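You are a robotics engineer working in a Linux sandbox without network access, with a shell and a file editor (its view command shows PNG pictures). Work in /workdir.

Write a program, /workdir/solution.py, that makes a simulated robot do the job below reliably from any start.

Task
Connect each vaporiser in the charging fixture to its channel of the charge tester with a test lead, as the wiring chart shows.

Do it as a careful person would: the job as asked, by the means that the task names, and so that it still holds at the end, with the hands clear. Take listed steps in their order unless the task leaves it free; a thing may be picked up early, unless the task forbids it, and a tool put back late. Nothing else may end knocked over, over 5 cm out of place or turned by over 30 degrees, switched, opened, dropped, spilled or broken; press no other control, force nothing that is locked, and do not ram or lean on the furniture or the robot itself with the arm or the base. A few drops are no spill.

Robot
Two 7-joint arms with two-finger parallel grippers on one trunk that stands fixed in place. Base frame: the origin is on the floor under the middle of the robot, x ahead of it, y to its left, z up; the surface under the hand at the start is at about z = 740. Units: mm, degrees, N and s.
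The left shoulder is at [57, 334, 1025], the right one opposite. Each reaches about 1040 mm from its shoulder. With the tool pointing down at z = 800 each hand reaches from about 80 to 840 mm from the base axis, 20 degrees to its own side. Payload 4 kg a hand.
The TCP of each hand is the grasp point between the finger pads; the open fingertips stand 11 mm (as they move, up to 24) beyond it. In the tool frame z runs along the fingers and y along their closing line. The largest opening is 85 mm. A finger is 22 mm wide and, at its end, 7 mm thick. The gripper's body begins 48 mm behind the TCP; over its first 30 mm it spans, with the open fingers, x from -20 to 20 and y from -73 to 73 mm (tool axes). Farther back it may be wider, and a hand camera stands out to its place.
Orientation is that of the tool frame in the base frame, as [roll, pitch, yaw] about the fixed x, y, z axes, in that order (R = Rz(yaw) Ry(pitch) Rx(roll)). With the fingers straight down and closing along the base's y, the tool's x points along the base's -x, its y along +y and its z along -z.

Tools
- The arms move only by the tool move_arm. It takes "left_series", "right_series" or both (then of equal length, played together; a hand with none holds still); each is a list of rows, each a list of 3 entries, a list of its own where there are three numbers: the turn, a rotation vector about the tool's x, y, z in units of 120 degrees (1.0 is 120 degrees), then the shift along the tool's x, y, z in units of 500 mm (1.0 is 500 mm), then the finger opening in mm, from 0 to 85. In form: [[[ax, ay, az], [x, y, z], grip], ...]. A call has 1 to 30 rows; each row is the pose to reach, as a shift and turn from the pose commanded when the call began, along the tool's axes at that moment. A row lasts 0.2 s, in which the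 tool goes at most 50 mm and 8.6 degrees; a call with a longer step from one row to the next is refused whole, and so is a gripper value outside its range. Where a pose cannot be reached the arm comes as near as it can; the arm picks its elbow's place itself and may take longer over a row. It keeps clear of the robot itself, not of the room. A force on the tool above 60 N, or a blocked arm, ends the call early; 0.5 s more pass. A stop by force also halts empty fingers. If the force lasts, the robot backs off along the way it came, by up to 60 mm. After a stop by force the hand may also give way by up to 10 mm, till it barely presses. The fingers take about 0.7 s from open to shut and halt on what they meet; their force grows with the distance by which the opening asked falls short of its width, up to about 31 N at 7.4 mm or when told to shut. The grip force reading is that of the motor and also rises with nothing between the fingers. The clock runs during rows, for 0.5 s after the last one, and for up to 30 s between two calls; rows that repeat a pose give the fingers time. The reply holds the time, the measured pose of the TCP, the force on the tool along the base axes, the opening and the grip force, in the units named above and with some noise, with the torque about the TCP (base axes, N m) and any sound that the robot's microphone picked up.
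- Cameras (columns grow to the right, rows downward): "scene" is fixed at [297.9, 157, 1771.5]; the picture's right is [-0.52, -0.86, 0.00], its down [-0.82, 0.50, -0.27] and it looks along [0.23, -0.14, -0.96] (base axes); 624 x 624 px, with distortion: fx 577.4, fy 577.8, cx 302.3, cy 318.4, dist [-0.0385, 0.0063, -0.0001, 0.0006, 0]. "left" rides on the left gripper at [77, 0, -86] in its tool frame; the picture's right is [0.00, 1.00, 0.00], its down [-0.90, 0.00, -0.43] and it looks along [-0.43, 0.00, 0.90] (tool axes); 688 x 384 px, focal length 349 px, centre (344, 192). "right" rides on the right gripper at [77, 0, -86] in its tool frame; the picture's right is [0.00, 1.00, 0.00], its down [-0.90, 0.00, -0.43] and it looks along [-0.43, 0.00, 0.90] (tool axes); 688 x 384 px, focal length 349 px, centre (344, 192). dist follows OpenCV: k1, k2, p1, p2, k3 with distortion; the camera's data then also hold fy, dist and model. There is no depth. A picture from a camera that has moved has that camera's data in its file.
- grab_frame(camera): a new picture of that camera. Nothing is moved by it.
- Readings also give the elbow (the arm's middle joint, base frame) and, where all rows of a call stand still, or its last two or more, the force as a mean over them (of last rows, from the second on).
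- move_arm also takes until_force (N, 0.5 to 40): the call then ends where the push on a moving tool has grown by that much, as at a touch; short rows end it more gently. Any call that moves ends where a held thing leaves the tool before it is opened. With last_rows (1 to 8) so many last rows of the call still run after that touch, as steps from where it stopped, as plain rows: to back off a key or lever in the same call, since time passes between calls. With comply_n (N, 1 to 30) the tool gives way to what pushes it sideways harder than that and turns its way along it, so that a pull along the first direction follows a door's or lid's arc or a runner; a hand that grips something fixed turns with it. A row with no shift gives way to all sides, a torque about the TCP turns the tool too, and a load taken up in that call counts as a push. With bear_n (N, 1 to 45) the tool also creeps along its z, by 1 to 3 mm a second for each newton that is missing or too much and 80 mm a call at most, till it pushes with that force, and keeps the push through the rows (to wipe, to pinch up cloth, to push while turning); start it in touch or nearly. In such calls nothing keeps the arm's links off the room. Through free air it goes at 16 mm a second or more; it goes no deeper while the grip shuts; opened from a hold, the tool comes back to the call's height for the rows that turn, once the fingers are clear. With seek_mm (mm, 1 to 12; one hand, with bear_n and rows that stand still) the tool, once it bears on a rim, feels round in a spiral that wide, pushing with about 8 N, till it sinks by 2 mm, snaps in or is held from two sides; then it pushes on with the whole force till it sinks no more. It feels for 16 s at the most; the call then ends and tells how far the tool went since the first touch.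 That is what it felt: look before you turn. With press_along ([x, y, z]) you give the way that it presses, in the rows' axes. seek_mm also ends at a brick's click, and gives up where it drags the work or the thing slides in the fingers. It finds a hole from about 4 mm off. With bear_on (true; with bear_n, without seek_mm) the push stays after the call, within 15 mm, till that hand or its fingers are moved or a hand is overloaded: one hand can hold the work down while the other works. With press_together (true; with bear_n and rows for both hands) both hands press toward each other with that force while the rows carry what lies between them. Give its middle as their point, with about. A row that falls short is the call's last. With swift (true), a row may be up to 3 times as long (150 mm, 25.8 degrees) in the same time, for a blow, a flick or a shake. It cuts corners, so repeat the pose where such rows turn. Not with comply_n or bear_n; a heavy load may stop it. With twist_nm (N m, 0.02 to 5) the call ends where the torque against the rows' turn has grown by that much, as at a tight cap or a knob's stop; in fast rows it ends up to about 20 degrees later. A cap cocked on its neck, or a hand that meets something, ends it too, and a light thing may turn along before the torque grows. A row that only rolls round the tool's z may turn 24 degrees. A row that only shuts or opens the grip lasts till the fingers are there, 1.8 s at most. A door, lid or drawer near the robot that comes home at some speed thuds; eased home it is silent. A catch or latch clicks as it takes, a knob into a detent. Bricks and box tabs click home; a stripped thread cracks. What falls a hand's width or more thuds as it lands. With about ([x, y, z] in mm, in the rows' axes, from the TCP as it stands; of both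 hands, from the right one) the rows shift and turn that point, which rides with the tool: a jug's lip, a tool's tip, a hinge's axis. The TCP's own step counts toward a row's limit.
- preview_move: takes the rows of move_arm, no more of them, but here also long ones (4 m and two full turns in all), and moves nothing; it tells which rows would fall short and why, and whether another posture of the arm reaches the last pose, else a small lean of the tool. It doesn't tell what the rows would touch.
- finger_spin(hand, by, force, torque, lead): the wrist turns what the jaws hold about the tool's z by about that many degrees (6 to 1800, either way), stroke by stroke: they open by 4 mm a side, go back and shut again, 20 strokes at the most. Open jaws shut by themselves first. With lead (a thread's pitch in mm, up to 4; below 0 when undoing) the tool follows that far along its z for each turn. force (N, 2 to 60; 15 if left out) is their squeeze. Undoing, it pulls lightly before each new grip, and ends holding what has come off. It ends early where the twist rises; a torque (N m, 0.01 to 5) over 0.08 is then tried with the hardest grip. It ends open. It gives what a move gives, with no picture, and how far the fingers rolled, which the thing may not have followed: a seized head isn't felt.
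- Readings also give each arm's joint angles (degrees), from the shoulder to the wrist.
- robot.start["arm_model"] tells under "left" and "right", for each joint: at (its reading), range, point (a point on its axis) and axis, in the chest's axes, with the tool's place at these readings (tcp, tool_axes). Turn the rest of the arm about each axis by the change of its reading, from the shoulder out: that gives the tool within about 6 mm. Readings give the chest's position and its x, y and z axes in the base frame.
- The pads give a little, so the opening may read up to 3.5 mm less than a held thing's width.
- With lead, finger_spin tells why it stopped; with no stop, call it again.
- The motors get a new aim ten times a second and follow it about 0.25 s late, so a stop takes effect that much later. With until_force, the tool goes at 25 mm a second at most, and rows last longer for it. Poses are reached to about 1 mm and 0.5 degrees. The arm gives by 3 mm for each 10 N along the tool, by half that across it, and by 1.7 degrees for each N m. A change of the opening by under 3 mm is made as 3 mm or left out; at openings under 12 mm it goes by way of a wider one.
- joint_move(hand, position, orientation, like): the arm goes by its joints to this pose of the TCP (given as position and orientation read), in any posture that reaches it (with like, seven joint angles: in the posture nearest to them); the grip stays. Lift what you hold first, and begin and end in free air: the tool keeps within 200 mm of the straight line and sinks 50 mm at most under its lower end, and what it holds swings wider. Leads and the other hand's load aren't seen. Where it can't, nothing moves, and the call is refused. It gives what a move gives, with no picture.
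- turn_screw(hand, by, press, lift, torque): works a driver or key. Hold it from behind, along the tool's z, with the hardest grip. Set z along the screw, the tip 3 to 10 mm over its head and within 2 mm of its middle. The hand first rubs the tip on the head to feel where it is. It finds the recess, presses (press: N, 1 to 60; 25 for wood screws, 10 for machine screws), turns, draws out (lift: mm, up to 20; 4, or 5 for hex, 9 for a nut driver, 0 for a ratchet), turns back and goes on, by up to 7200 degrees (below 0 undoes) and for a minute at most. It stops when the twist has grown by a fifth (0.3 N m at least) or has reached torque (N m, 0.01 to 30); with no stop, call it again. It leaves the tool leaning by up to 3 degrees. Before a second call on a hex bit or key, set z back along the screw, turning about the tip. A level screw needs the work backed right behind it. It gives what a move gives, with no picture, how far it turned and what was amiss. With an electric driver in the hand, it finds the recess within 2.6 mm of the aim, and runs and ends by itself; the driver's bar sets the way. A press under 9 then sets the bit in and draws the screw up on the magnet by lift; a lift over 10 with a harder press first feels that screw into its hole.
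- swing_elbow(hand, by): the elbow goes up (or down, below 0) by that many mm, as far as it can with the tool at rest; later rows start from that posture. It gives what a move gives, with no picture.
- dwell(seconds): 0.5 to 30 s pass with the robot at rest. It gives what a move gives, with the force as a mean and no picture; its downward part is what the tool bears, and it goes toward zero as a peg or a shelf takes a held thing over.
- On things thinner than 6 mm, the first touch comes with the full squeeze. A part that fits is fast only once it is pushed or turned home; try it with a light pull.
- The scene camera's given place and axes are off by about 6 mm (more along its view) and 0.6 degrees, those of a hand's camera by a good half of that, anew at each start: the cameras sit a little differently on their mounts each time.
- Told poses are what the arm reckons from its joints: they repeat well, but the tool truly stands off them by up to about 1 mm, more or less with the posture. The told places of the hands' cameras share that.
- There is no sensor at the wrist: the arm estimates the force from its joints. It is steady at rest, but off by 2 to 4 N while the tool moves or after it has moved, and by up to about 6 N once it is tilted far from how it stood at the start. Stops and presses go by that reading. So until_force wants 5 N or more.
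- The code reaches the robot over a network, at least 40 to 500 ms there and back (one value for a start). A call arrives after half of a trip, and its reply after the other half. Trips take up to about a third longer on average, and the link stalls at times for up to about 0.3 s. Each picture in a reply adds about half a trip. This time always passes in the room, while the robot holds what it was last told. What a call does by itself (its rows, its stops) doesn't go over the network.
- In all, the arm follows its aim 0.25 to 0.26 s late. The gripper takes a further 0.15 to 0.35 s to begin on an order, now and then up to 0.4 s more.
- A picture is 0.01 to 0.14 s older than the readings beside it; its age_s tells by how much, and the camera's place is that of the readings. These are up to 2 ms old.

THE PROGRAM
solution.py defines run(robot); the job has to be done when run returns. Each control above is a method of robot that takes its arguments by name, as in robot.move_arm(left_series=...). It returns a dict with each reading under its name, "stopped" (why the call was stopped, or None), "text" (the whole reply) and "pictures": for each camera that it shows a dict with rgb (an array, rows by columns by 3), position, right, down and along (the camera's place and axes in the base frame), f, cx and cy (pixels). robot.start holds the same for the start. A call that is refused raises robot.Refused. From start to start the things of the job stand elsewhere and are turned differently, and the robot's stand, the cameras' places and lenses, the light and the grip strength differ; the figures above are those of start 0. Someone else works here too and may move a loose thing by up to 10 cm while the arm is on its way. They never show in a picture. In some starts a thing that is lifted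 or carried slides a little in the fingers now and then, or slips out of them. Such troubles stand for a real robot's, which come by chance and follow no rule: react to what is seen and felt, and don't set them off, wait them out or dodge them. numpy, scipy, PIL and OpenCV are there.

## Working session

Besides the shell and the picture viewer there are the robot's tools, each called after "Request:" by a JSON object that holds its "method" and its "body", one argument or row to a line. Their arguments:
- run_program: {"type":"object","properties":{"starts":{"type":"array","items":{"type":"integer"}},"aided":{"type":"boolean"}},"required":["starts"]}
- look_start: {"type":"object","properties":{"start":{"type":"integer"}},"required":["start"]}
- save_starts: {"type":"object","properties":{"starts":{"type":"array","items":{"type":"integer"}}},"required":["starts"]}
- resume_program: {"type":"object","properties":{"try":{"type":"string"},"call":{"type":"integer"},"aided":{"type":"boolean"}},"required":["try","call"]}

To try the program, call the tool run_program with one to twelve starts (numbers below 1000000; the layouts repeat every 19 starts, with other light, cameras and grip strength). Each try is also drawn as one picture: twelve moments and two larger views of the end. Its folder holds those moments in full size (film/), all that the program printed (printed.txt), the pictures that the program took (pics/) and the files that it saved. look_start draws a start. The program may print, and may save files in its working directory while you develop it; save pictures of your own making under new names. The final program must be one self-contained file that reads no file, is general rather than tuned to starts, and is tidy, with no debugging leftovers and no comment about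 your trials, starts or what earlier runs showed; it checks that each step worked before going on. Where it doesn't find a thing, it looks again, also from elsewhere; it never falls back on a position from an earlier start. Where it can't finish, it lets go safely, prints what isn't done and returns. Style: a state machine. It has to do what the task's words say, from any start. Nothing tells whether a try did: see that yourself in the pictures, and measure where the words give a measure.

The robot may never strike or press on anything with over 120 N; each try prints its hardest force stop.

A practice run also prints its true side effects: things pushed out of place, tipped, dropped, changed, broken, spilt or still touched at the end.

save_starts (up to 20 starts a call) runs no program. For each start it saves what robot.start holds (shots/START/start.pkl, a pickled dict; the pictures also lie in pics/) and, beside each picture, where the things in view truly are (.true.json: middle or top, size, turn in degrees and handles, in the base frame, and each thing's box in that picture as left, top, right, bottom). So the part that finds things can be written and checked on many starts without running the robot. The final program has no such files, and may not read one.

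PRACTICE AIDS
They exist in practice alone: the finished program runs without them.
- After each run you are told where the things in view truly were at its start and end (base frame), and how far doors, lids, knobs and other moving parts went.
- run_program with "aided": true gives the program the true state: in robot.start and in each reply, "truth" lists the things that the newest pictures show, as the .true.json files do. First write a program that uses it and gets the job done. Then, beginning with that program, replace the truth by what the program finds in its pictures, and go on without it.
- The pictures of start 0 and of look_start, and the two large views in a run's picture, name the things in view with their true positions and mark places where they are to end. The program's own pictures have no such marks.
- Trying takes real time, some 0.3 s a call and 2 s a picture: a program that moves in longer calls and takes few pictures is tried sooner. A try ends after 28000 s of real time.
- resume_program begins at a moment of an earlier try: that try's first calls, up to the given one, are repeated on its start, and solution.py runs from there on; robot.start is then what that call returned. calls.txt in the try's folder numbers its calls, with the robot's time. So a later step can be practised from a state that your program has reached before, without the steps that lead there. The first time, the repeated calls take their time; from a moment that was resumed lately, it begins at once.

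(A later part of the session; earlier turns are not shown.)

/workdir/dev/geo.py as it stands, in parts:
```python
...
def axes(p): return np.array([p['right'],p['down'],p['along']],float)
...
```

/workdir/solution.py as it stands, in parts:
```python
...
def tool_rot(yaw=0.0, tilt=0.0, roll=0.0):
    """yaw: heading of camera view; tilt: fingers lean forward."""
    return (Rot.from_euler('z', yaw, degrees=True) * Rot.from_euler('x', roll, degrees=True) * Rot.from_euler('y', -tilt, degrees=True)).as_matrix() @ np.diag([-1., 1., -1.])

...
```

View /workdir/v/b.png

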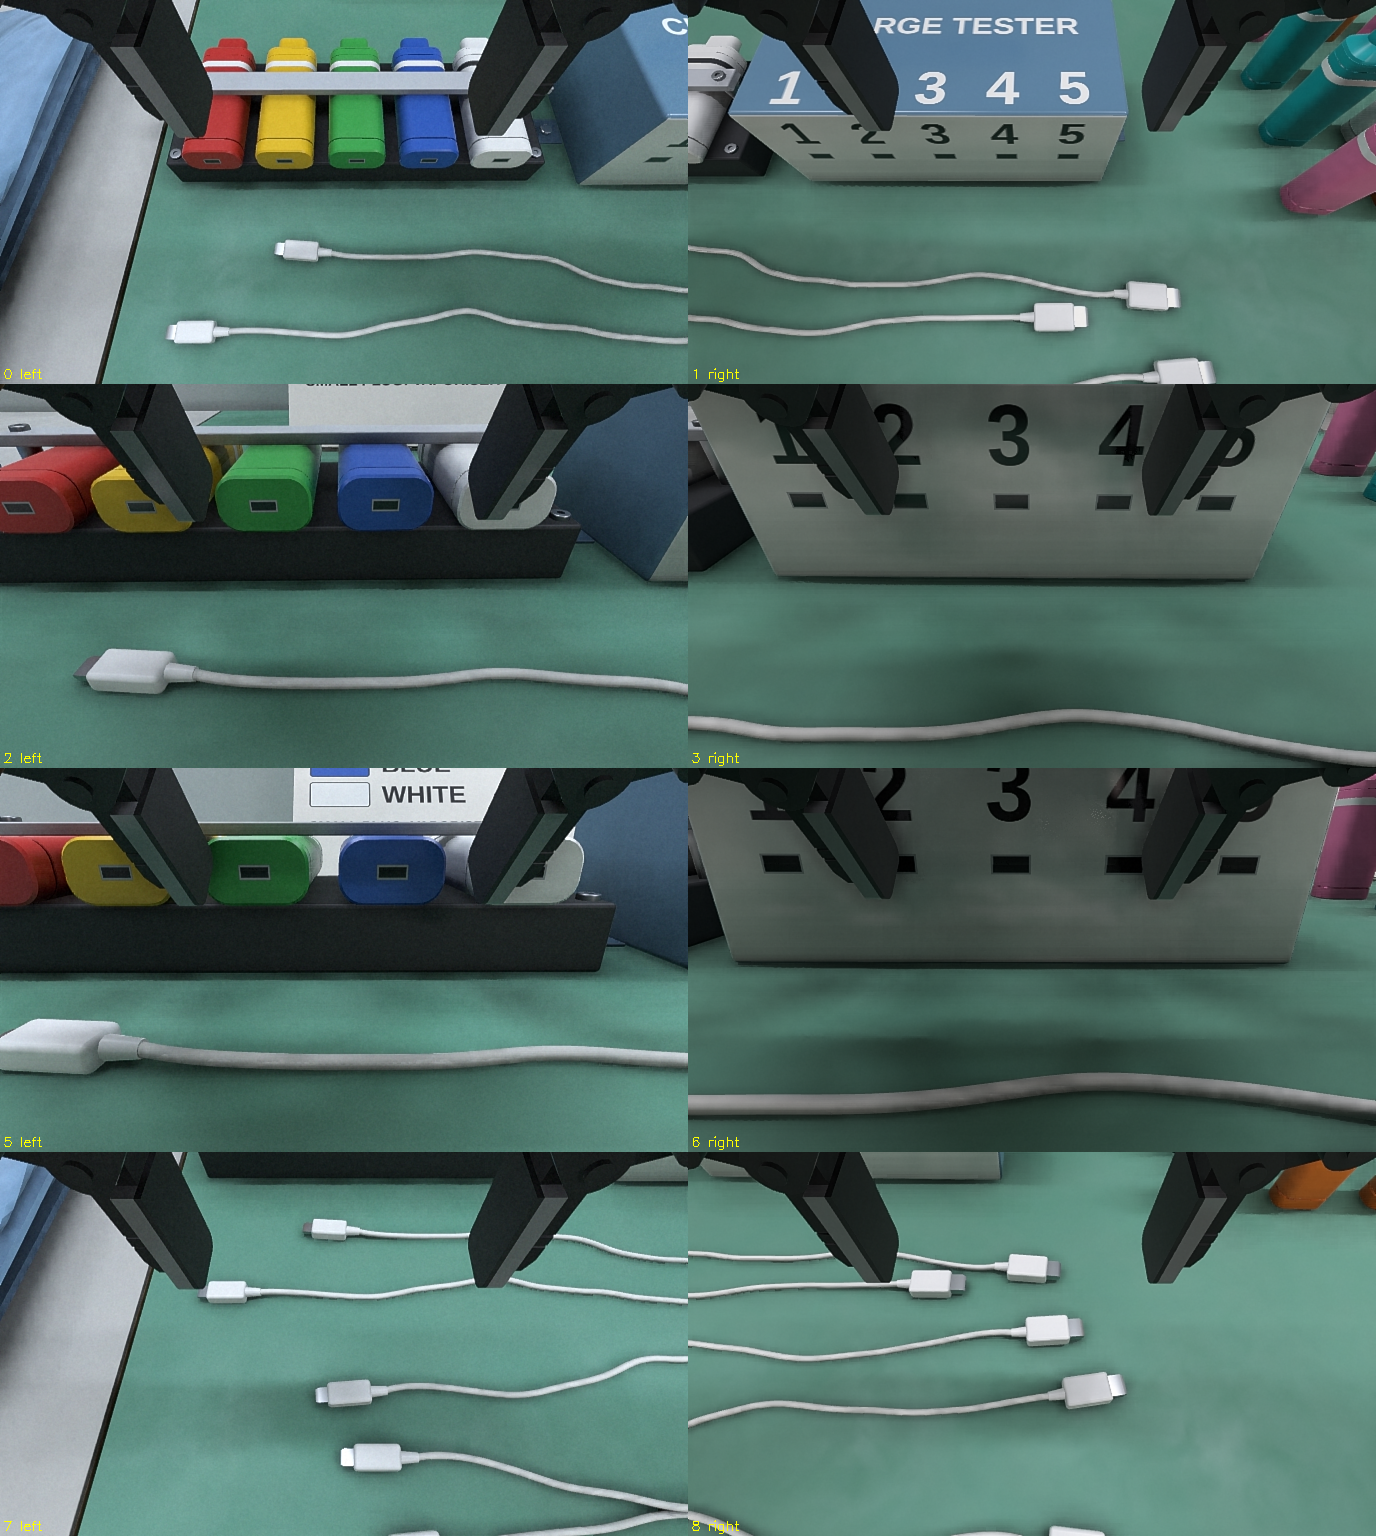

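View /workdir/v/a.png

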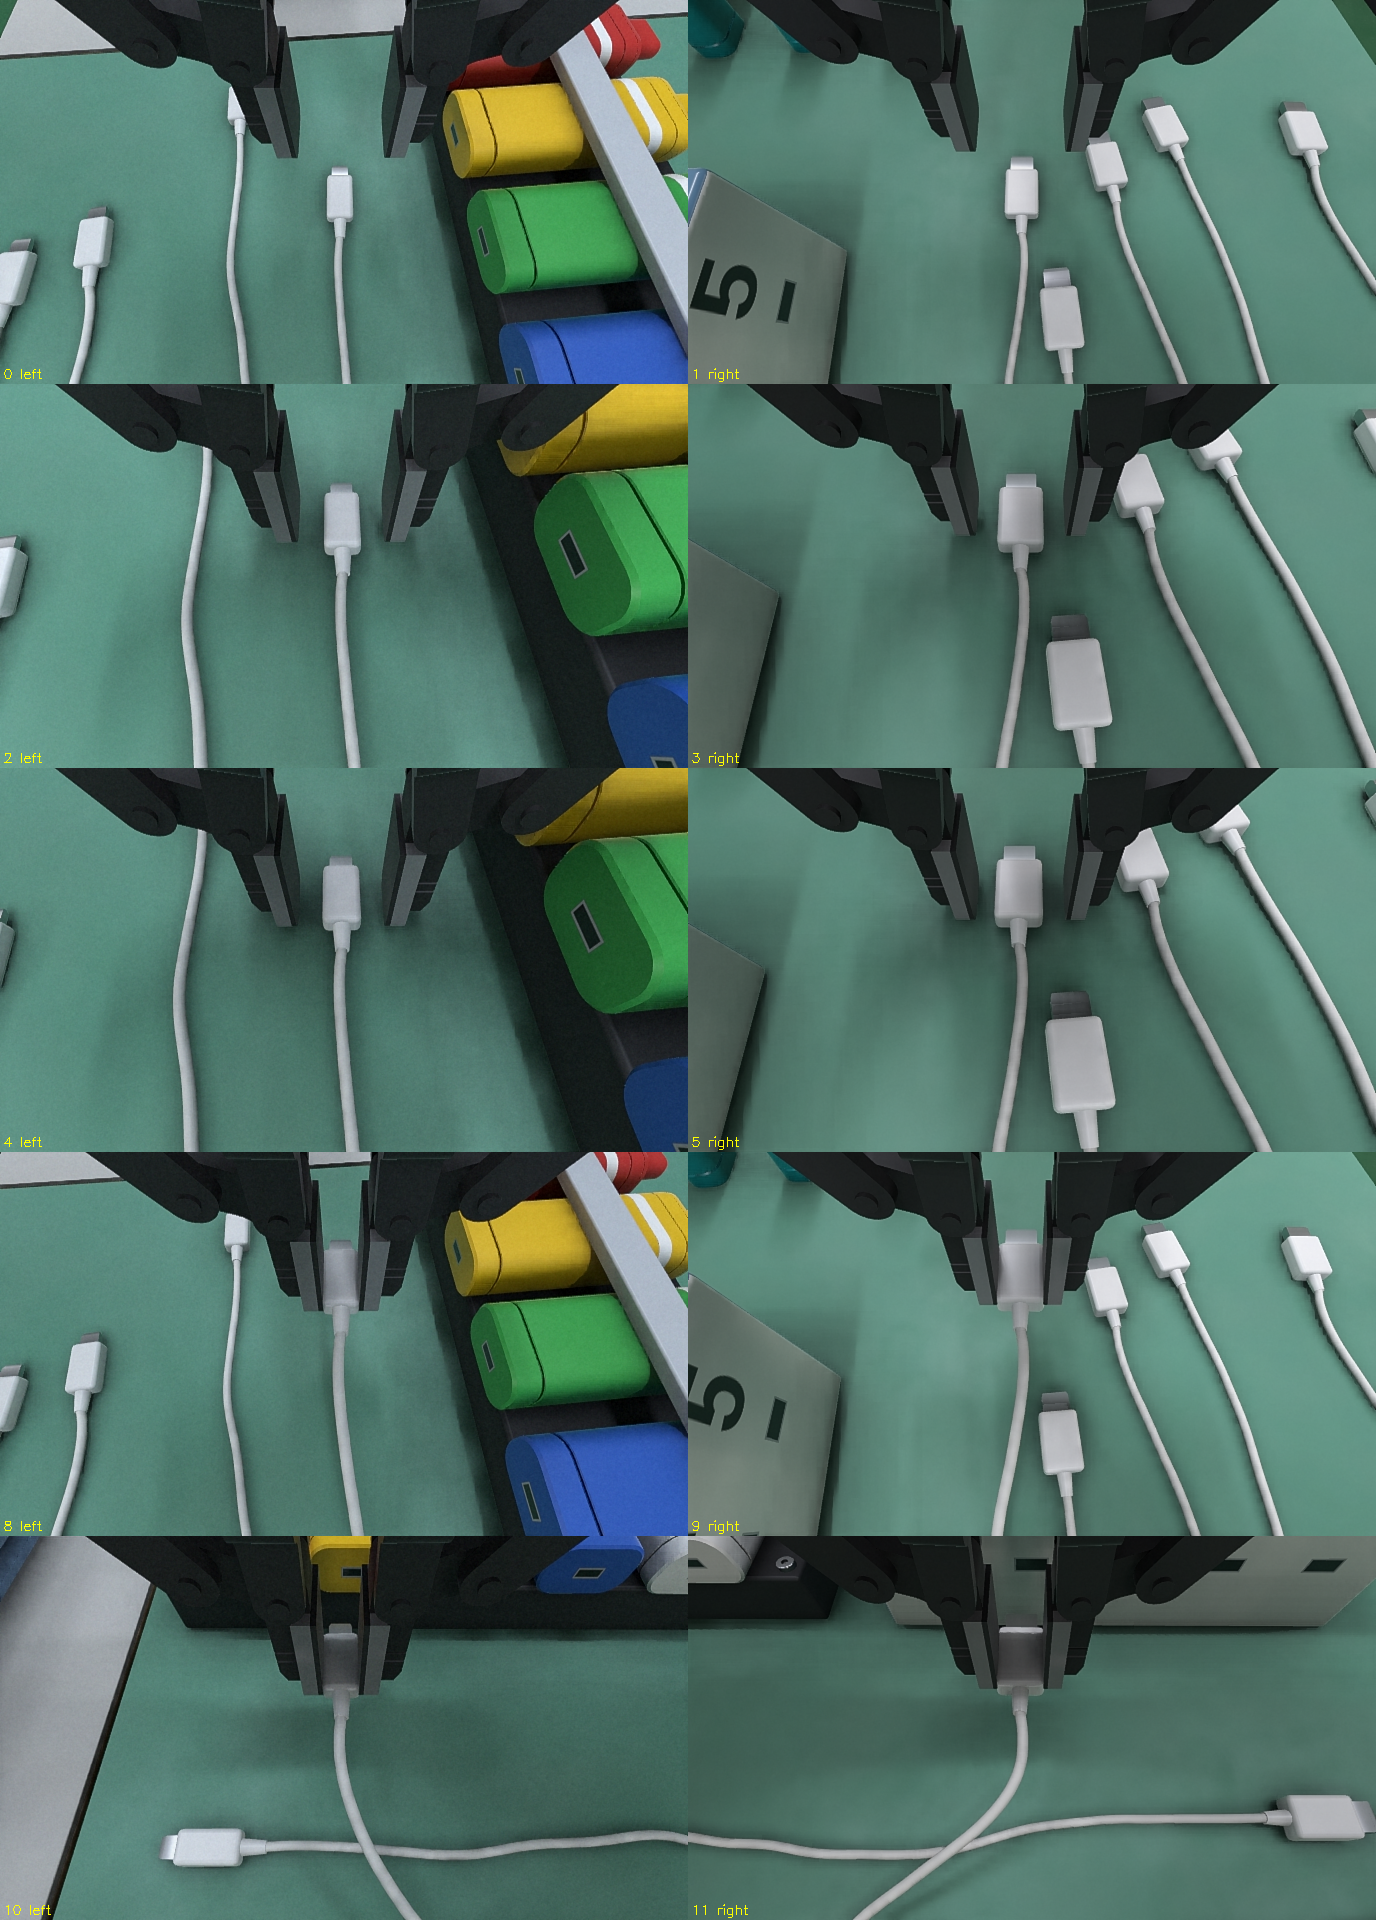

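```bash
cd /workdir; python3 - <<'E'
import pickle,numpy as np,json
from scipy.spatial.transform import Rotation as Rot
for s in range(6):
    d=pickle.load(open(f'shots/{s}/start.pkl','rb'))
    for h in('left','right'):
        p=d['pictures'][h]; R=Rot.from_euler('xyz',d[h+'_orientation'],degrees=True).as_matrix()
        print(s,h,np.round(R.T@(np.array(p['position'])-d[h+'_position']),2),np.round(np.array([p['right'],p['down'],p['along']])@R,4).tolist(), d[h+'_position'])
print({k:v for k,v in p.items() if k!='rgb'})
print([k for k in d])
for s in range(19):
    T={}
    for c in('scene','left','right'):
        for t in json.load(open(f'shots/{s}/pics/000_{c}.true.json'))['things']:
            if t['name'] not in('test lead','small plug','large plug'): T[t['name']]=t['centre']
    print(s,T)
E
```

```text
0 left [ 77.     0.55 -87.  ] [[-0.0, 1.0, 0.0004], [-0.9021, 0.0002, -0.4314], [-0.4314, -0.0003, 0.9021]] [405.5, 217.7, 1088.5]
0 right [ 77.15  -0.82 -86.37] [[0.0004, 1.0, 0.0], [-0.9025, 0.0004, -0.4308], [-0.4308, 0.0001, 0.9025]] [441.6, -129.3, 1081.0]
1 left [ 77.1   0.7 -87.1] [[-0.0013, 1.0, -0.001], [-0.9028, -0.0016, -0.4301], [-0.4301, 0.0003, 0.9028]] [419.2, 189.4, 1097.7]
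1 right [ 77.2  -0.8 -86.4] [[-0.0018, 1.0, -0.0008], [-0.9028, -0.002, -0.43], [-0.43, -0.0, 0.9028]] [508.4, -192.2, 1026.8]
2 left [ 76.25   0.61 -87.03] [[0.0008, 1.0, 0.0014], [-0.903, 0.0013, -0.4296], [-0.4296, -0.0009, 0.9031]] [437.3, 141.2, 1109.9]
2 right [ 77.65  -0.14 -85.94] [[0.0016, 1.0, -0.0002], [-0.9027, 0.0014, -0.4302], [-0.4302, 0.0009, 0.9027]] [433.0, -329.4, 1074.8]
3 left [ 77.2   0.4 -87.2] [[-0.0001, 1.0, -0.0008], [-0.9026, -0.0004, -0.4306], [-0.4306, 0.0006, 0.9026]] [497.0, 219.9, 1016.7]
3 right [ 76.35  -0.9  -86.23] [[-0.0015, 1.0, -0.0005], [-0.903, -0.0015, -0.4299], [-0.4299, -0.0003, 0.903]] [489.2, -236.9, 1013.4]
4 left [ 7.72e+01 -2.00e-02 -8.67e+01] [[-0.0, 1.0, -0.0002], [-0.9028, -0.0, -0.4299], [-0.4299, 0.0002, 0.9028]] [511.3, 184.2, 1042.4]
4 right [ 76.4  -0.3 -86.3] [[0.0001, 1.0, 0.0005], [-0.9031, 0.0003, -0.4296], [-0.4296, -0.0004, 0.9031]] [431.3, -159.0, 1113.3]
5 left [ 77.   -0.7 -86.9] [[0.0013, 1.0, 0.0004], [-0.9021, 0.0014, -0.4315], [-0.4315, 0.0002, 0.9021]] [453.9, 71.4, 1108.0]
5 right [ 76.3   0.2 -86.1] [[0.0005, 1.0, -0.0], [-0.9015, 0.0004, -0.4326], [-0.4326, 0.0002, 0.9015]] [460.2, -288.8, 1066.1]
{'position': array([ 383.9, -288.6, 1152.2]), 'right': array([-5.e-04,  1.e+00, -0.e+00]), 'down': array([9.015e-01, 4.000e-04, 4.326e-01]), 'along': array([ 4.326e-01,  2.000e-04, -9.015e-01]), 'f': 348.6, 'cx': 344.0, 'cy': 192.0, 'age_s': 0.049}
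['stopped', 'text', 'clock', 'left_position', 'left_orientation', 'left_wrist_force', 'left_torque', 'left_gripper_width', 'left_grasp_force', 'left_joint angles', 'left_elbow', 'right_position', 'right_orientation', 'right_wrist_force', 'right_torque', 'right_gripper_width', 'right_grasp_force', 'right_joint angles', 'right_elbow', 'chest position', 'chest axes', 'pictures', 'arm_model']
0 {'pink vaporiser': [592.0, -365.0, 795.0]}
1 {'pink vaporiser': [492.0, -365.0, 795.0]}
2 {'pink vaporiser': [542.0, -465.0, 795.0]}
3 {'pink vaporiser': [642.0, -415.0, 795.0]}
4 {'folded work shirt': [616.0, 508.0, 769.0]}
5 {'pink vaporiser': [492.0, -465.0, 795.0]}
6 {'pink vaporiser': [592.0, -265.0, 795.0]}
7 {'pink vaporiser': [642.0, -315.0, 795.0]}
8 {'pink vaporiser': [592.0, -265.0, 795.0]}
9 {'pink vaporiser': [542.0, -415.0, 795.0]}
10 {'pink vaporiser': [492.0, -415.0, 795.0]}
11 {'pink vaporiser': [642.0, -315.0, 795.0]}
12 {'pink vaporiser': [592.0, -415.0, 795.0]}
13 {'folded work shirt': [615.0, 508.0, 769.0]}
14 {'pink vaporiser': [642.0, -365.0, 795.0]}
15 {'pink vaporiser': [492.0, -315.0, 795.0]}
16 {'pink vaporiser': [642.0, -365.0, 795.0]}
17 {'pink vaporiser': [542.0, -315.0, 795.0]}
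18 {'pink vaporiser': [642.0, -415.0, 795.0]}
```

```bash
cd /workdir; python3 - <<'E'
import pickle,numpy as np,json
from scipy.spatial.transform import Rotation as Rot
np.set_printoptions(suppress=True,linewidth=200)
for r in('003_start0','004_start0','007_start14'):
  L=pickle.load(open(f'runs/{r}/log.pkl','rb'))
  for h in ('left','right'):
    for l in L:
        if l['cam']!=h: continue
        d=l['state'];p=l['pic']; R=Rot.from_euler('xyz',d[h+'_orientation'],degrees=True).as_matrix()
        A=np.array([p['right'],p['down'],p['along']])@R
        e=np.array(p['position'])-d[h+'_position']-R@[77,0,-86.4]
        print(r,h,np.round(R.T@(np.array(p['position'])-d[h+'_position']),2),'base err',np.round(e,2),np.round(A[2],4),np.round(A[0],4), d[h+'_position'],d[h+'_orientation'])
E
```

```text
003_start0 left [ 76.95   0.6  -87.27] base err [0.05 0.6  0.87] [-0.4326 -0.0011  0.9016] [0.0002 1.     0.0013] [560.2, 200.3, 899.4] [180.0, -0.1, -180.0]
003_start0 left [ 76.6    0.72 -87.15] base err [-0.03  0.72  0.85] [-0.43   -0.0013  0.9029] [-0.0002  1.      0.0013] [580.3, 159.8, 800.7] [179.8, 30.3, 179.8]
003_start0 left [ 76.18   0.7  -86.51] base err [0.5  0.7  0.65] [-0.4315 -0.0002  0.9021] [0.0002 1.     0.0004] [589.5, 160.4, 785.5] [-179.8, 44.7, -179.8]
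003_start0 left [ 76.69   0.52 -87.27] base err [0.3  0.52 0.87] [-0.4303 -0.0008  0.9027] [-0.0004  1.      0.0008] [449.9, 219.8, 849.2] [-179.9, 0.2, -179.8]
003_start0 left [ 75.7    0.27 -87.5 ] base err [-0.27  1.3   1.1 ] [-0.4299 -0.0025  0.9029] [-0.0026  1.      0.0016] [436.8, 213.7, 779.2] [179.8, 0.0, -90.1]
003_start0 left [ 76.58   0.23 -87.54] base err [0.26 0.19 1.19] [-0.4277 -0.0006  0.904 ] [-0.0017  1.     -0.0003] [437.2, 203.1, 799.3] [-176.4, 25.7, 106.3]
003_start0 right [ 77.5   -0.52 -86.73] base err [-0.5  -0.52  0.33] [-0.4325 -0.0009  0.9016] [-0.0003  1.      0.0007] [559.7, -150.1, 899.3] [179.9, -0.2, 179.8]
003_start0 right [ 77.44  -0.17 -86.15] base err [-0.25 -0.18 -0.43] [-0.4318 -0.0012  0.9019] [-0.0001  1.      0.0012] [580.8, -100.7, 801.2] [-179.9, 30.1, -179.7]
003_start0 right [ 77.22  -0.95 -86.41] base err [-0.17 -0.95 -0.15] [-0.4311 -0.0002  0.9023] [0.0005 1.     0.0003] [589.2, -99.1, 784.8] [-179.9, 44.9, 179.9]
003_start0 right [ 77.    -0.26 -86.1 ] base err [-0.   -0.26 -0.3 ] [-0.4305 -0.0003  0.9026] [-0.001   1.     -0.0001] [450.3, -230.7, 849.1] [-180.0, 0.0, -179.6]
003_start0 right [ 75.9   -0.18 -86.5 ] base err [-0.19 -1.1   0.1 ] [-0.4307  0.0016  0.9025] [ 0.0018  1.     -0.0009] [435.0, -265.6, 779.9] [-179.9, 0.0, 89.6]
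003_start0 right [ 77.33  -0.05 -86.71] base err [-0.09 -0.42  0.15] [-0.43   -0.0002  0.9029] [-0.0002  1.0001  0.    ] [434.5, -253.6, 803.7] [175.2, 23.5, -112.4]
004_start0 left [ 76.26   0.59 -87.2 ] base err [-0.53  0.79  0.8 ] [-0.4305 -0.0028  0.9027] [-0.0022  1.      0.0021] [557.0, 227.4, 824.8] [180.0, -0.3, -94.7]
004_start0 left [ 76.39   0.05 -87.3 ] base err [0.   0.61 0.9 ] [-0.4302 -0.0004  0.9028] [-0.0003  1.      0.0003] [555.4, 227.3, 770.8] [-179.9, 0.3, -95.3]
004_start0 left [ 76.2    0.08 -87.1 ] base err [-0.01  0.81  0.7 ] [-0.4308 -0.0012  0.9024] [0.0004 1.     0.0014] [555.6, 227.1, 765.4] [179.9, 0.0, -95.1]
004_start0 left [ 76.04  -0.07 -87.23] base err [0.16 0.95 0.83] [-0.4294  0.0004  0.9032] [ 0.0003  1.     -0.0002] [555.6, 227.1, 765.4] [-180.0, 0.1, -95.1]
004_start0 left [ 75.98  -0.26 -86.9 ] base err [0.34 1.   0.5 ] [-0.4307  0.0005  0.9026] [ 0.0003  1.     -0.0005] [555.9, 216.5, 814.8] [-180.0, 0.0, -95.1]
004_start0 left [ 76.85   0.74 -87.27] base err [0.15 0.75 0.87] [-0.4312  0.0004  0.9023] [ 0.0007  1.     -0.0001] [559.6, 243.6, 800.5] [-179.7, -0.1, -179.7]
004_start0 left [ 76.7    0.97 -87.37] base err [0.3  0.97 0.97] [-0.431  -0.0008  0.9023] [-0.0003  1.      0.0007] [578.3, 242.5, 799.9] [179.8, 0.2, 179.9]
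004_start0 right [ 74.94   0.19 -86.53] base err [ 0.01 -2.07  0.13] [-0.4296 -0.0003  0.9031] [-0.0003  1.0001  0.0002] [518.6, -229.6, 824.4] [-180.0, 0.1, 85.1]
004_start0 right [ 75.98  -0.76 -86.53] base err [-0.84 -0.96  0.13] [-0.43    0.0013  0.9029] [ 0.0002  1.     -0.0013] [519.9, -230.3, 771.7] [-179.9, 0.1, 85.1]
004_start0 right [ 76.    -0.31 -86.33] base err [-0.39 -0.97 -0.07] [-0.4303  0.0001  0.9027] [ 0.      1.     -0.0001] [519.2, -230.3, 765.3] [-180.0, 0.1, 85.1]
004_start0 right [ 76.01  -0.21 -86.43] base err [-0.29 -0.97  0.03] [-0.4303  0.0001  0.9027] [-0.0001  1.     -0.0001] [519.1, -230.3, 765.2] [-180.0, 0.1, 85.1]
004_start0 right [ 76.05  -0.52 -86.24] base err [-0.6  -0.9  -0.17] [-0.4312 -0.0001  0.9022] [0.     0.9999 0.    ] [518.8, -220.2, 815.2] [179.9, -0.2, 84.8]
004_start0 right [ 77.    -0.07 -86.93] base err [-0.   -0.07  0.53] [-0.4311  0.0004  0.9023] [-0.0025  1.     -0.0017] [555.0, -50.5, 799.9] [-180.0, -0.2, -179.9]
004_start0 right [ 76.7   -0.55 -86.77] base err [ 0.3  -0.55  0.37] [-0.4318 -0.0006  0.902 ] [-0.0003  1.      0.0006] [574.4, -50.0, 800.4] [-179.9, 0.2, 180.0]
007_start14 left [ 76.75  -0.3  -86.77] base err [ 0.25 -0.3   0.37] [-0.4307  0.0006  0.9025] [ 0.0003  1.     -0.0004] [624.9, 294.0, 829.8] [-179.8, -0.1, 180.0]
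007_start14 left [ 76.65  -0.5  -86.84] base err [ 0.35 -0.5   0.44] [-0.4316 -0.0001  0.9021] [0.0005 1.     0.0004] [625.5, 294.6, 772.1] [179.8, 0.1, -180.0]
007_start14 left [ 76.4   -0.4  -86.77] base err [ 0.6  -0.4   0.37] [-0.4303 -0.0001  0.9028] [0.0003 1.     0.0002] [585.7, 294.1, 770.7] [179.8, 0.2, -180.0]
007_start14 left [ 76.4   -0.55 -86.77] base err [ 0.6  -0.55  0.37] [-0.4304  0.0019  0.9027] [ 0.0008  1.     -0.0018] [585.7, 294.5, 810.5] [179.9, 0.2, -180.0]
007_start14 left [ 77.05  -0.03 -86.78] base err [ 0.02 -0.05  0.38] [-0.4304 -0.001   0.9026] [0.0002 1.     0.0012] [631.2, 292.8, 774.2] [-178.9, -0.1, -89.9]
007_start14 left [ 77.35   0.02 -86.77] base err [-0.02 -0.35  0.37] [-0.4309 -0.0006  0.9023] [0.     1.     0.0006] [607.3, 287.7, 828.0] [179.9, -0.1, -89.8]
007_start14 left [ 77.25  -0.08 -86.77] base err [ 0.08 -0.25  0.37] [-0.4312 -0.0011  0.9022] [-0.0001  1.      0.0011] [606.8, 337.3, 828.5] [179.9, -0.1, -89.8]
007_start14 left [ 76.75  -0.46 -86.77] base err [ 0.25 -0.46  0.37] [-0.431  -0.      0.9024] [0.0003 1.     0.0002] [631.0, 288.3, 803.9] [179.6, -0.1, -179.9]
007_start14 right [ 76.8    0.62 -86.4 ] base err [0.2  0.61 0.  ] [-0.4301  0.0004  0.9028] [ 0.0002  1.     -0.0002] [618.0, -165.1, 830.3] [-179.9, 0.0, 179.9]
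007_start14 right [ 76.7    0.82 -86.4 ] base err [0.3  0.81 0.  ] [-0.4297  0.0002  0.9029] [ 0.      1.     -0.0002] [617.9, -165.1, 772.9] [-179.9, 0.0, 179.9]
007_start14 right [ 76.7    0.82 -86.3 ] base err [ 0.3   0.81 -0.1 ] [-0.43    0.0002  0.9029] [-0.0002  1.     -0.0003] [577.5, -165.1, 770.5] [-179.9, 0.0, 179.9]
007_start14 right [ 76.8    0.62 -86.3 ] base err [ 0.2   0.61 -0.1 ] [-0.4301  0.0004  0.9028] [-0.0001  1.     -0.0004] [577.6, -165.0, 811.2] [-179.9, 0.0, 179.9]
007_start14 right [ 77.3    0.05 -86.59] base err [0.05 0.3  0.2 ] [-0.4296 -0.0029  0.9031] [0.0002 1.     0.0032] [635.4, -161.0, 804.4] [175.8, -1.0, 88.8]
007_start14 right [ 77.45  -0.13 -86.04] base err [-0.13  0.45 -0.36] [-0.4301  0.0007  0.9028] [ 0.0013  1.     -0.0002] [603.0, -157.5, 828.2] [-179.8, 0.1, 90.2]
007_start14 right [ 77.35  -0.03 -86.14] base err [-0.03  0.35 -0.26] [-0.4301  0.0009  0.9029] [ 0.0013  1.     -0.0004] [602.9, -157.5, 828.2] [-179.8, 0.1, 90.2]
007_start14 right [ 77.55   0.46 -85.76] base err [-0.55  0.47 -0.63] [-0.4312  0.0009  0.9022] [ 0.001   1.     -0.0006] [626.2, -53.2, 803.8] [-180.0, -0.1, 179.9]
```

```bash
mkdir -p /workdir/src && cd /workdir && cat > src/a_rig.py <<'E'
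import math
from dataclasses import dataclass, field

import cv2
import numpy as np
from scipy import ndimage, optimize, sparse
from scipy.sparse import csgraph
from scipy.spatial.transform import Rotation

HANDS = ("left", "right")
SIDE = {"left": 1.0, "right": -1.0}
UP = np.array([0.0, 0.0, 1.0])

# Hand camera as drawn: its place in the tool frame, and its right, down and along axes.
CAMERA_PLACE = np.array([77.0, 0.0, -86.4])
CAMERA_AXES = np.array([[0.0, 1.0, 0.0], [-0.90256, 0.0, -0.43056], [-0.43056, 0.0, 0.90256]])
CAMERA_LEAN = 25.5


# ---------------------------------------------------------------- geometry

def unit(heading):
    """Level unit vector for a heading in degrees."""
    return np.array([math.cos(math.radians(heading)), math.sin(math.radians(heading)), 0.0])


def wrap(angle):
    return (angle + 180.0) % 360.0 - 180.0


@dataclass
class Pose:
    """A tool pose. At zero angles the fingers point down and the camera looks ahead along +x;
    yaw turns that view, tilt swings the fingers toward it and roll swings them to its left."""
    place: np.ndarray
    yaw: float = 0.0
    tilt: float = 0.0
    roll: float = 0.0

    def __post_init__(self):
        self.place = np.array(self.place, float)

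    @property
    def matrix(self):
        turn = Rotation.from_euler("ZXY", [self.yaw, self.roll, -self.tilt], degrees=True)
        return turn.as_matrix() @ np.diag([-1.0, 1.0, -1.0])

    def to_base(self, point):
        return self.place + np.asarray(point) @ self.matrix.T

    def to_tool(self, point):
        return (np.asarray(point) - self.place) @ self.matrix

    def shifted(self, by):
        return Pose(self.place + by, self.yaw, self.tilt, self.roll)

    def toward(self, other, share):
        mine, its = (np.r_[p.place, p.yaw, p.tilt, p.roll] for p in (self, other))
        mix = mine + share * (its - mine)
        return Pose(mix[:3], *mix[3:])


def wrist_yaw(hand, heading):
    """The heading as an angle within the turning range of that wrist."""
    middle = 115.0 * SIDE[hand]
    return middle + wrap(heading - middle)


class View:
    """A picture with the place and axes of the camera that took it."""

    def __init__(self, rgb, place, axes, focal, centre):
        self.rgb, self.place, self.axes, self.focal, self.centre = rgb, place, axes, focal, centre

    def project(self, points):
        local = (np.asarray(points, float) - self.place) @ self.axes.T
        return self.centre + self.focal * local[..., :2] / np.maximum(local[..., 2:], 1e-3)

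    def rays(self, pixels):
        flat = (np.asarray(pixels, float) - self.centre) / self.focal
        return np.concatenate([flat, np.ones_like(flat[..., :1])], -1) @ self.axes

    def meet(self, pixels, normal, offset):
        """Where the pixels' rays meet the plane normal . x = offset."""
        rays = self.rays(pixels)
        return self.place + rays * ((offset - self.place @ normal) / (rays @ normal))[..., None]

    def sample(self, image, points):
        """Values of an image of this view at points in space; NaN outside the picture."""
        pixels = self.project(points).astype(np.float32)
        return cv2.remap(image.astype(np.float32), pixels[..., 0], pixels[..., 1], cv2.INTER_LINEAR,
                         borderMode=cv2.BORDER_CONSTANT, borderValue=(np.nan,) * 4)


# ---------------------------------------------------------------- the robot

class Rig:
    """Moves, grips and looks in terms of base-frame poses."""

    def __init__(self, robot):
        self.robot = robot
        self.reading = robot.start
        self.opening = {hand: 85.0 for hand in HANDS}
        self.mount = {hand: (CAMERA_PLACE, CAMERA_AXES) for hand in HANDS}

    def pose(self, hand):
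        matrix = Rotation.from_euler("xyz", self.reading[hand + "_orientation"], degrees=True).as_matrix()
        turn = Rotation.from_matrix(matrix @ np.diag([-1.0, 1.0, -1.0]))
        yaw, roll, lean = turn.as_euler("ZXY", degrees=True)
        return Pose(self.reading[hand + "_position"], wrist_yaw(hand, yaw), -lean, roll)

    def force(self, hand):
        return np.array(self.reading[hand + "_wrist_force"], float)

    def width(self, hand):
        return self.reading[hand + "_gripper_width"]

    def heard(self, sound):
        return sound in str(self.reading.get("heard") or "")

    def settle(self):
        self.reading = self.robot.dwell(seconds=0.5)

    def move(self, paths, step=45.0, hold=0, **options):
        """Takes each named hand through its pose or list of poses. True if nothing stopped it."""
        paths = {hand: path if isinstance(path, list) else [path] for hand, path in paths.items()}
        trail = {hand: [self.pose(hand)] for hand in paths}
        for leg in range(max(map(len, paths.values()))):
            ends = {hand: (trail[hand][-1], path[min(leg, len(path) - 1)]) for hand, path in paths.items()}
            rows = max(self._rows_between(a, b, step) for a, b in ends.values())
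            for hand, (a, b) in ends.items():
                trail[hand] += [a.toward(b, k / rows) for k in range(1, rows + 1)]
        trail = {hand: poses[1:] + poses[-1:] * hold for hand, poses in trail.items()}
        while all(trail.values()):
            series = {hand: self._rows(hand, poses) for hand, poses in trail.items()}
            count = min(map(len, series.values()))
            series = {hand + "_series": rows[:count] for hand, rows in series.items()}
            self.reading = self.robot.move_arm(**series, **options)
            if self.reading["stopped"]:
                return False
            trail = {hand: poses[count:] for hand, poses in trail.items()}
        return True

    @staticmethod
    def _rows_between(a, b, step):
        turn = abs(a.yaw - b.yaw) ** 2 + (abs(a.tilt - b.tilt) + abs(a.roll - b.roll)) ** 2
        return max(1, math.ceil(np.linalg.norm(a.place - b.place) / step), math.ceil(math.sqrt(turn) / 7.0))

    def _rows(self, hand, poses):
        """Rows for as many of the poses as one call can hold."""
        now, rows = self.pose(hand), []
        for pose in poses[:30]:
            turn = Rotation.from_matrix(now.matrix.T @ pose.matrix).as_rotvec(degrees=True) / 120.0
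            shift = now.to_tool(pose.place) / 500.0
            if max(np.linalg.norm(turn), np.linalg.norm(shift)) > 1.0:
                break
            rows.append([turn.tolist(), shift.tolist(), float(self.opening[hand])])
        return rows

    def grip(self, openings):
        """Sets finger openings with the arms at rest."""
        self.opening.update(openings)
        series = {hand + "_series": [[[0, 0, 0], [0, 0, 0], float(width)]] for hand, width in openings.items()}
        self.reading = self.robot.move_arm(**series)

    def look(self, hand):
        picture = self.robot.grab_frame(camera=hand)["pictures"][hand]
        pose, (place, axes) = self.pose(hand), self.mount[hand]
        centre = np.array([picture["cx"], picture["cy"]], float)
        return View(np.asarray(picture["rgb"]), pose.to_base(place), axes @ pose.matrix.T, picture["f"], centre)


def camera_pose(place, yaw, lean):
    """The tool pose that puts the hand camera at a place, looking `lean` degrees up from straight down."""
    pose = Pose(place, yaw, lean - CAMERA_LEAN)
    return pose.shifted(-pose.matrix @ CAMERA_PLACE)
E
cat > dev/rec.py <<'E'

# ---- recording wrapper (development only)
import pickle as _pk, time as _tm
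class _Rec:
    def __init__(s, robot):
        s._r = robot; s.start = robot.start; s.Refused = robot.Refused; s.log = []; s.last = robot.start; s.tag = ''; s.n = 0; s.truth = None
    def __getattr__(s, name):
        f = getattr(s._r, name)
        def call(**kw):
            r = f(**kw); s.n += 1
            if name == 'grab_frame':
                c = kw['camera']; s.truth = r.get('truth')
                s.log.append(dict(tag=s.tag, cam=c, pic=r['pictures'][c], call=s.n, state={k: v for k, v in s.last.items() if k not in ('pictures', 'arm_model')}, truth=r.get('truth')))
            elif name != 'preview_move':
                s.last = r
                if r.get('stopped') or r.get('heard'): print('   [%d]' % s.n, name, 'stopped:', r.get('stopped'), 'heard:', r.get('heard'))
            return r
        return call
    def save(s):
        for l in s.log:
            l['pic'] = dict(l['pic']); l['pic']['png'] = cv2.imencode('.png', l['pic'].pop('rgb'))[1]
        _pk.dump(s.log, open('log.pkl', 'wb'))
E
cat > dev/collect.py <<'E'

BENCH = {0:(607,0),1:(507,0),2:(557,-100),3:(657,-50),5:(507,-100),6:(607,100),7:(657,50),8:(607,100),9:(557,-50),10:(507,-50),11:(657,50),12:(607,-50),14:(657,0),15:(507,50),16:(657,0),17:(557,50),18:(657,-50)}
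def run(robot):
    R = _Rec(robot); rig = Rig(R); t0 = _tm.time()
    def both(tag):
        R.tag = tag
        return [rig.look(h) for h in HANDS]
    try:
        rig.move({h: camera_pose([300, 170 * SIDE[h], 1110], 0, 40) for h in HANDS}, hold=1)
        both('over')
        tr = {t['name']: t['centre'] for l in R.log for t in l['truth']}
        tr.update({t['name']: t['centre'] for t in robot.start['truth']})
        if 'pink vaporiser' not in tr:
            print('no pink', tr); return
        F = tr['pink vaporiser'][0] + 15; y0 = tr['pink vaporiser'][1] + 365
        print('F', F, 'y0', y0)
        rig.move({'left': camera_pose([F - 150, y0 + 170, 1060], 0, 66), 'right': camera_pose([F - 150, y0 - 170, 1060], 0, 66)}, hold=1)
        both('chart')
        rig.move({'left': camera_pose([F - 170, y0 + 188, 880], 0, 60), 'right': camera_pose([F - 170, y0 - 95, 880], 0, 60)}, hold=1)
        rig.settle(); both('sock')
        rig.move({'left': camera_pose([F - 130, y0 + 188, 930], 0, 45), 'right': camera_pose([F - 130, y0 - 95, 930], 0, 45)}, hold=1)
        rig.settle(); both('sock2')
        for a, b in ((330, 10), (200, -120), (70, -250)):
            rig.move({'left': camera_pose([F - 150, y0 + a - 10, 950], 90, 0), 'right': camera_pose([F - 150, y0 + b - 70, 950], -90, 0)}, hold=1)
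            both('survey')
        for w in (40, 24, 13, 0):
            rig.grip({h: w for h in HANDS}); both('cal%d' % w)
        print('time', _tm.time() - t0, R.last['clock'])
    finally:
        R.save()
E
cat src/a_rig.py dev/rec.py dev/collect.py > solution.py; python3 -c "
import solution as s, numpy as np
p=s.Pose([0,0,0],30,20,5)
import sys; sys.path.insert(0,'dev'); import base
print(np.abs(p.matrix-base.tool_rot(30,20,5)).max())
q=s.camera_pose([0,0,0],90,0); print(q, s.CAMERA_AXES@q.matrix.T)"
```

```text
2.220446049250313e-16
Pose(place=array([ 8.02691247e-15,  3.23029081e+01, -1.11132723e+02]), yaw=90, tilt=-25.5, roll=0.0) [[-1.00000000e+00  1.66533454e-16  0.00000000e+00]
 [ 1.74207315e-16  9.99998232e-01  5.50244944e-05]
 [ 2.16004992e-17  5.50244944e-05 -9.99998232e-01]]
```

Request:
{"method": "run_program", "body": {
  "starts": [7,18],
  "aided": true
}}

```text
start 7: the program ran to its end; ended at 26 s after 35 calls; force stops 0; side effects: none; picture: runs/009_start7/film.png
truly, at the start (base frame, mm): test lead middle [481.0, 17.0, 742.0]; small plug middle [520.0, 240.0, 744.0], turned -2.0 degrees; large plug middle [447.0, -211.0, 744.0], turned 170.0 degrees; test lead middle [503.0, -4.0, 743.0]; small plug middle [445.0, 217.0, 744.0], turned 16.0 degrees; large plug middle [562.0, -227.0, 744.0], turned -167.0 degrees; test lead middle [627.0, -18.0, 743.0]; small plug middle [646.0, 209.0, 746.0], turned -6.0 degrees; large plug middle [617.0, -249.0, 744.0], turned 177.0 degrees; test lead middle [537.0, 89.0, 743.0]; small plug middle [557.0, 316.0, 744.0], turned -5.0 degrees; large plug middle [517.0, -141.0, 745.0], turned 174.0 degrees; test lead middle [643.0, 47.0, 743.0]; small plug middle [632.0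, 275.0, 744.0], turned 3.0 degrees; large plug middle [654.0, -183.0, 744.0], turned -177.0 degrees; pink vaporiser middle [642.0, -315.0, 795.0], turned -96.0 degrees
truly, at the end (base frame, mm): test lead middle [481.0, 17.0, 742.0]; small plug middle [520.0, 240.0, 744.0], turned -2.0 degrees; large plug middle [447.0, -211.0, 744.0], turned 170.0 degrees; test lead middle [503.0, -4.0, 743.0]; small plug middle [445.0, 217.0, 744.0], turned 16.0 degrees; large plug middle [562.0, -227.0, 744.0], turned -167.0 degrees; test lead middle [627.0, -18.0, 743.0]; small plug middle [646.0, 209.0, 746.0], turned -6.0 degrees; large plug middle [617.0, -249.0, 744.0], turned 177.0 degrees; test lead middle [537.0, 89.0, 743.0]; small plug middle [557.0, 316.0, 744.0], turned -5.0 degrees; large plug middle [517.0, -141.0, 745.0], turned 174.0 degrees; test lead middle [643.0, 47.0, 743.0]; small plug middle [632.0, 275.0, 744.0], turned 3.0 degrees; large plug middle [654.0, -183.0, 744.0], turned -177.0 degrees; pink vaporiser middle [642.0, -315.0, 795.0], turned -96.0 degrees
F 657.0 y0 50.0
time 23.211788654327393 25.8

start 18: the program ran to its end; ended at 27 s after 35 calls; force stops 0; side effects: none; picture: runs/009_start18/film.png
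truly, at the start (base frame, mm): test lead middle [420.0, 30.0, 742.0]; small plug middle [423.0, 259.0, 744.0], turned -1.0 degrees; large plug middle [417.0, -201.0, 744.0], turned 179.0 degrees; test lead middle [586.0, -125.0, 749.0]; small plug middle [667.0, 76.0, 794.0], turned -34.0 degrees; large plug middle [538.0, -348.0, 744.0], turned 173.0 degrees; test lead middle [466.0, -64.0, 742.0]; small plug middle [480.0, 164.0, 744.0], turned -3.0 degrees; large plug middle [454.0, -295.0, 744.0], turned 177.0 degrees; test lead middle [566.0, -68.0, 743.0]; small plug middle [551.0, 158.0, 744.0], turned 4.0 degrees; large plug middle [589.0, -295.0, 744.0], turned 179.0 degrees; test lead middle [617.0, 30.0, 742.0]; small plug middle [629.0, 258.0, 744.0], turned -2.0 degrees; large plug middle [606.0, -200.0, 744.0], turned 178.0 degrees; pink vaporiser middle [642.0, -415.0, 795.0], turned -96.0 degrees
truly, at the end (base frame, mm): test lead middle [420.0, 30.0, 742.0]; small plug middle [423.0, 259.0, 744.0], turned -1.0 degrees; large plug middle [417.0, -201.0, 744.0], turned 179.0 degrees; test lead middle [586.0, -125.0, 749.0]; small plug middle [667.0, 76.0, 794.0], turned -34.0 degrees; large plug middle [538.0, -348.0, 744.0], turned 173.0 degrees; test lead middle [466.0, -64.0, 742.0]; small plug middle [480.0, 164.0, 744.0], turned -3.0 degrees; large plug middle [454.0, -295.0, 744.0], turned 177.0 degrees; test lead middle [566.0, -68.0, 743.0]; large plug middle [589.0, -295.0, 744.0], turned 179.0 degrees; test lead middle [617.0, 30.0, 742.0]; large plug middle [606.0, -200.0, 744.0], turned 178.0 degrees; pink vaporiser middle [642.0, -415.0, 795.0], turned -96.0 degrees; orange vaporiser middle [642.0, -485.0, 795.0], turned -91.0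 degrees; teal vaporiser middle [702.0, -415.0, 795.0], turned -93.0 degrees
F 657.0 y0 -50.0
time 24.835353136062622 26.1
```

```bash
cd /workdir; cat > dev/mont.py <<'E'
import sys,pickle,numpy as np,cv2
def load(run):
    L=pickle.load(open(run+'/log.pkl','rb'))
    for l in L:
        if 'png' in l['pic']: l['pic']['rgb']=cv2.imdecode(l['pic'].pop('png'),1)
    return L
def mont(ims,cols,out='/workdir/v/a.png',scale=1):
    ims=[cv2.resize(i,None,fx=scale,fy=scale,interpolation=cv2.INTER_CUBIC if scale>1 else cv2.INTER_AREA) if scale!=1 else i for i in ims]
    ims=[np.dstack([i]*3) if i.ndim==2 else i for i in ims]
    h=max(i.shape[0] for i in ims);w=max(i.shape[1] for i in ims)
    rows=-(-len(ims)//cols)
    W=np.zeros((h*rows,w*cols,3),np.uint8)
    for k,i in enumerate(ims):
        W[(k//cols)*h:(k//cols)*h+i.shape[0],(k%cols)*w:(k%cols)*w+i.shape[1]]=i
    cv2.imwrite(out,W[...,::-1])
if __name__=='__main__':
    L=load(sys.argv[1])
    idx=eval(sys.argv[2]); cols=int(sys.argv[3]); sc=float(sys.argv[4]) if len(sys.argv)>4 else 1
    ims=[]
    for i in idx:
        im=L[i]['pic']['rgb']
        im=np.ascontiguousarray(im[::-1,::-1] if L[i]['cam']!='scene' else im)
        cv2.putText(im,f"{i} {L[i]['cam']} {L[i]['tag']} c{L[i].get('call','')}",(3,im.shape[0]-6),0,0.45,(255,255,0),1)
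        ims.append(im)
    mont(ims,cols,scale=sc)
E
python3 dev/mont.py runs/009_start18 "range(15)" 3 0.8
```

```text
(no output)
```

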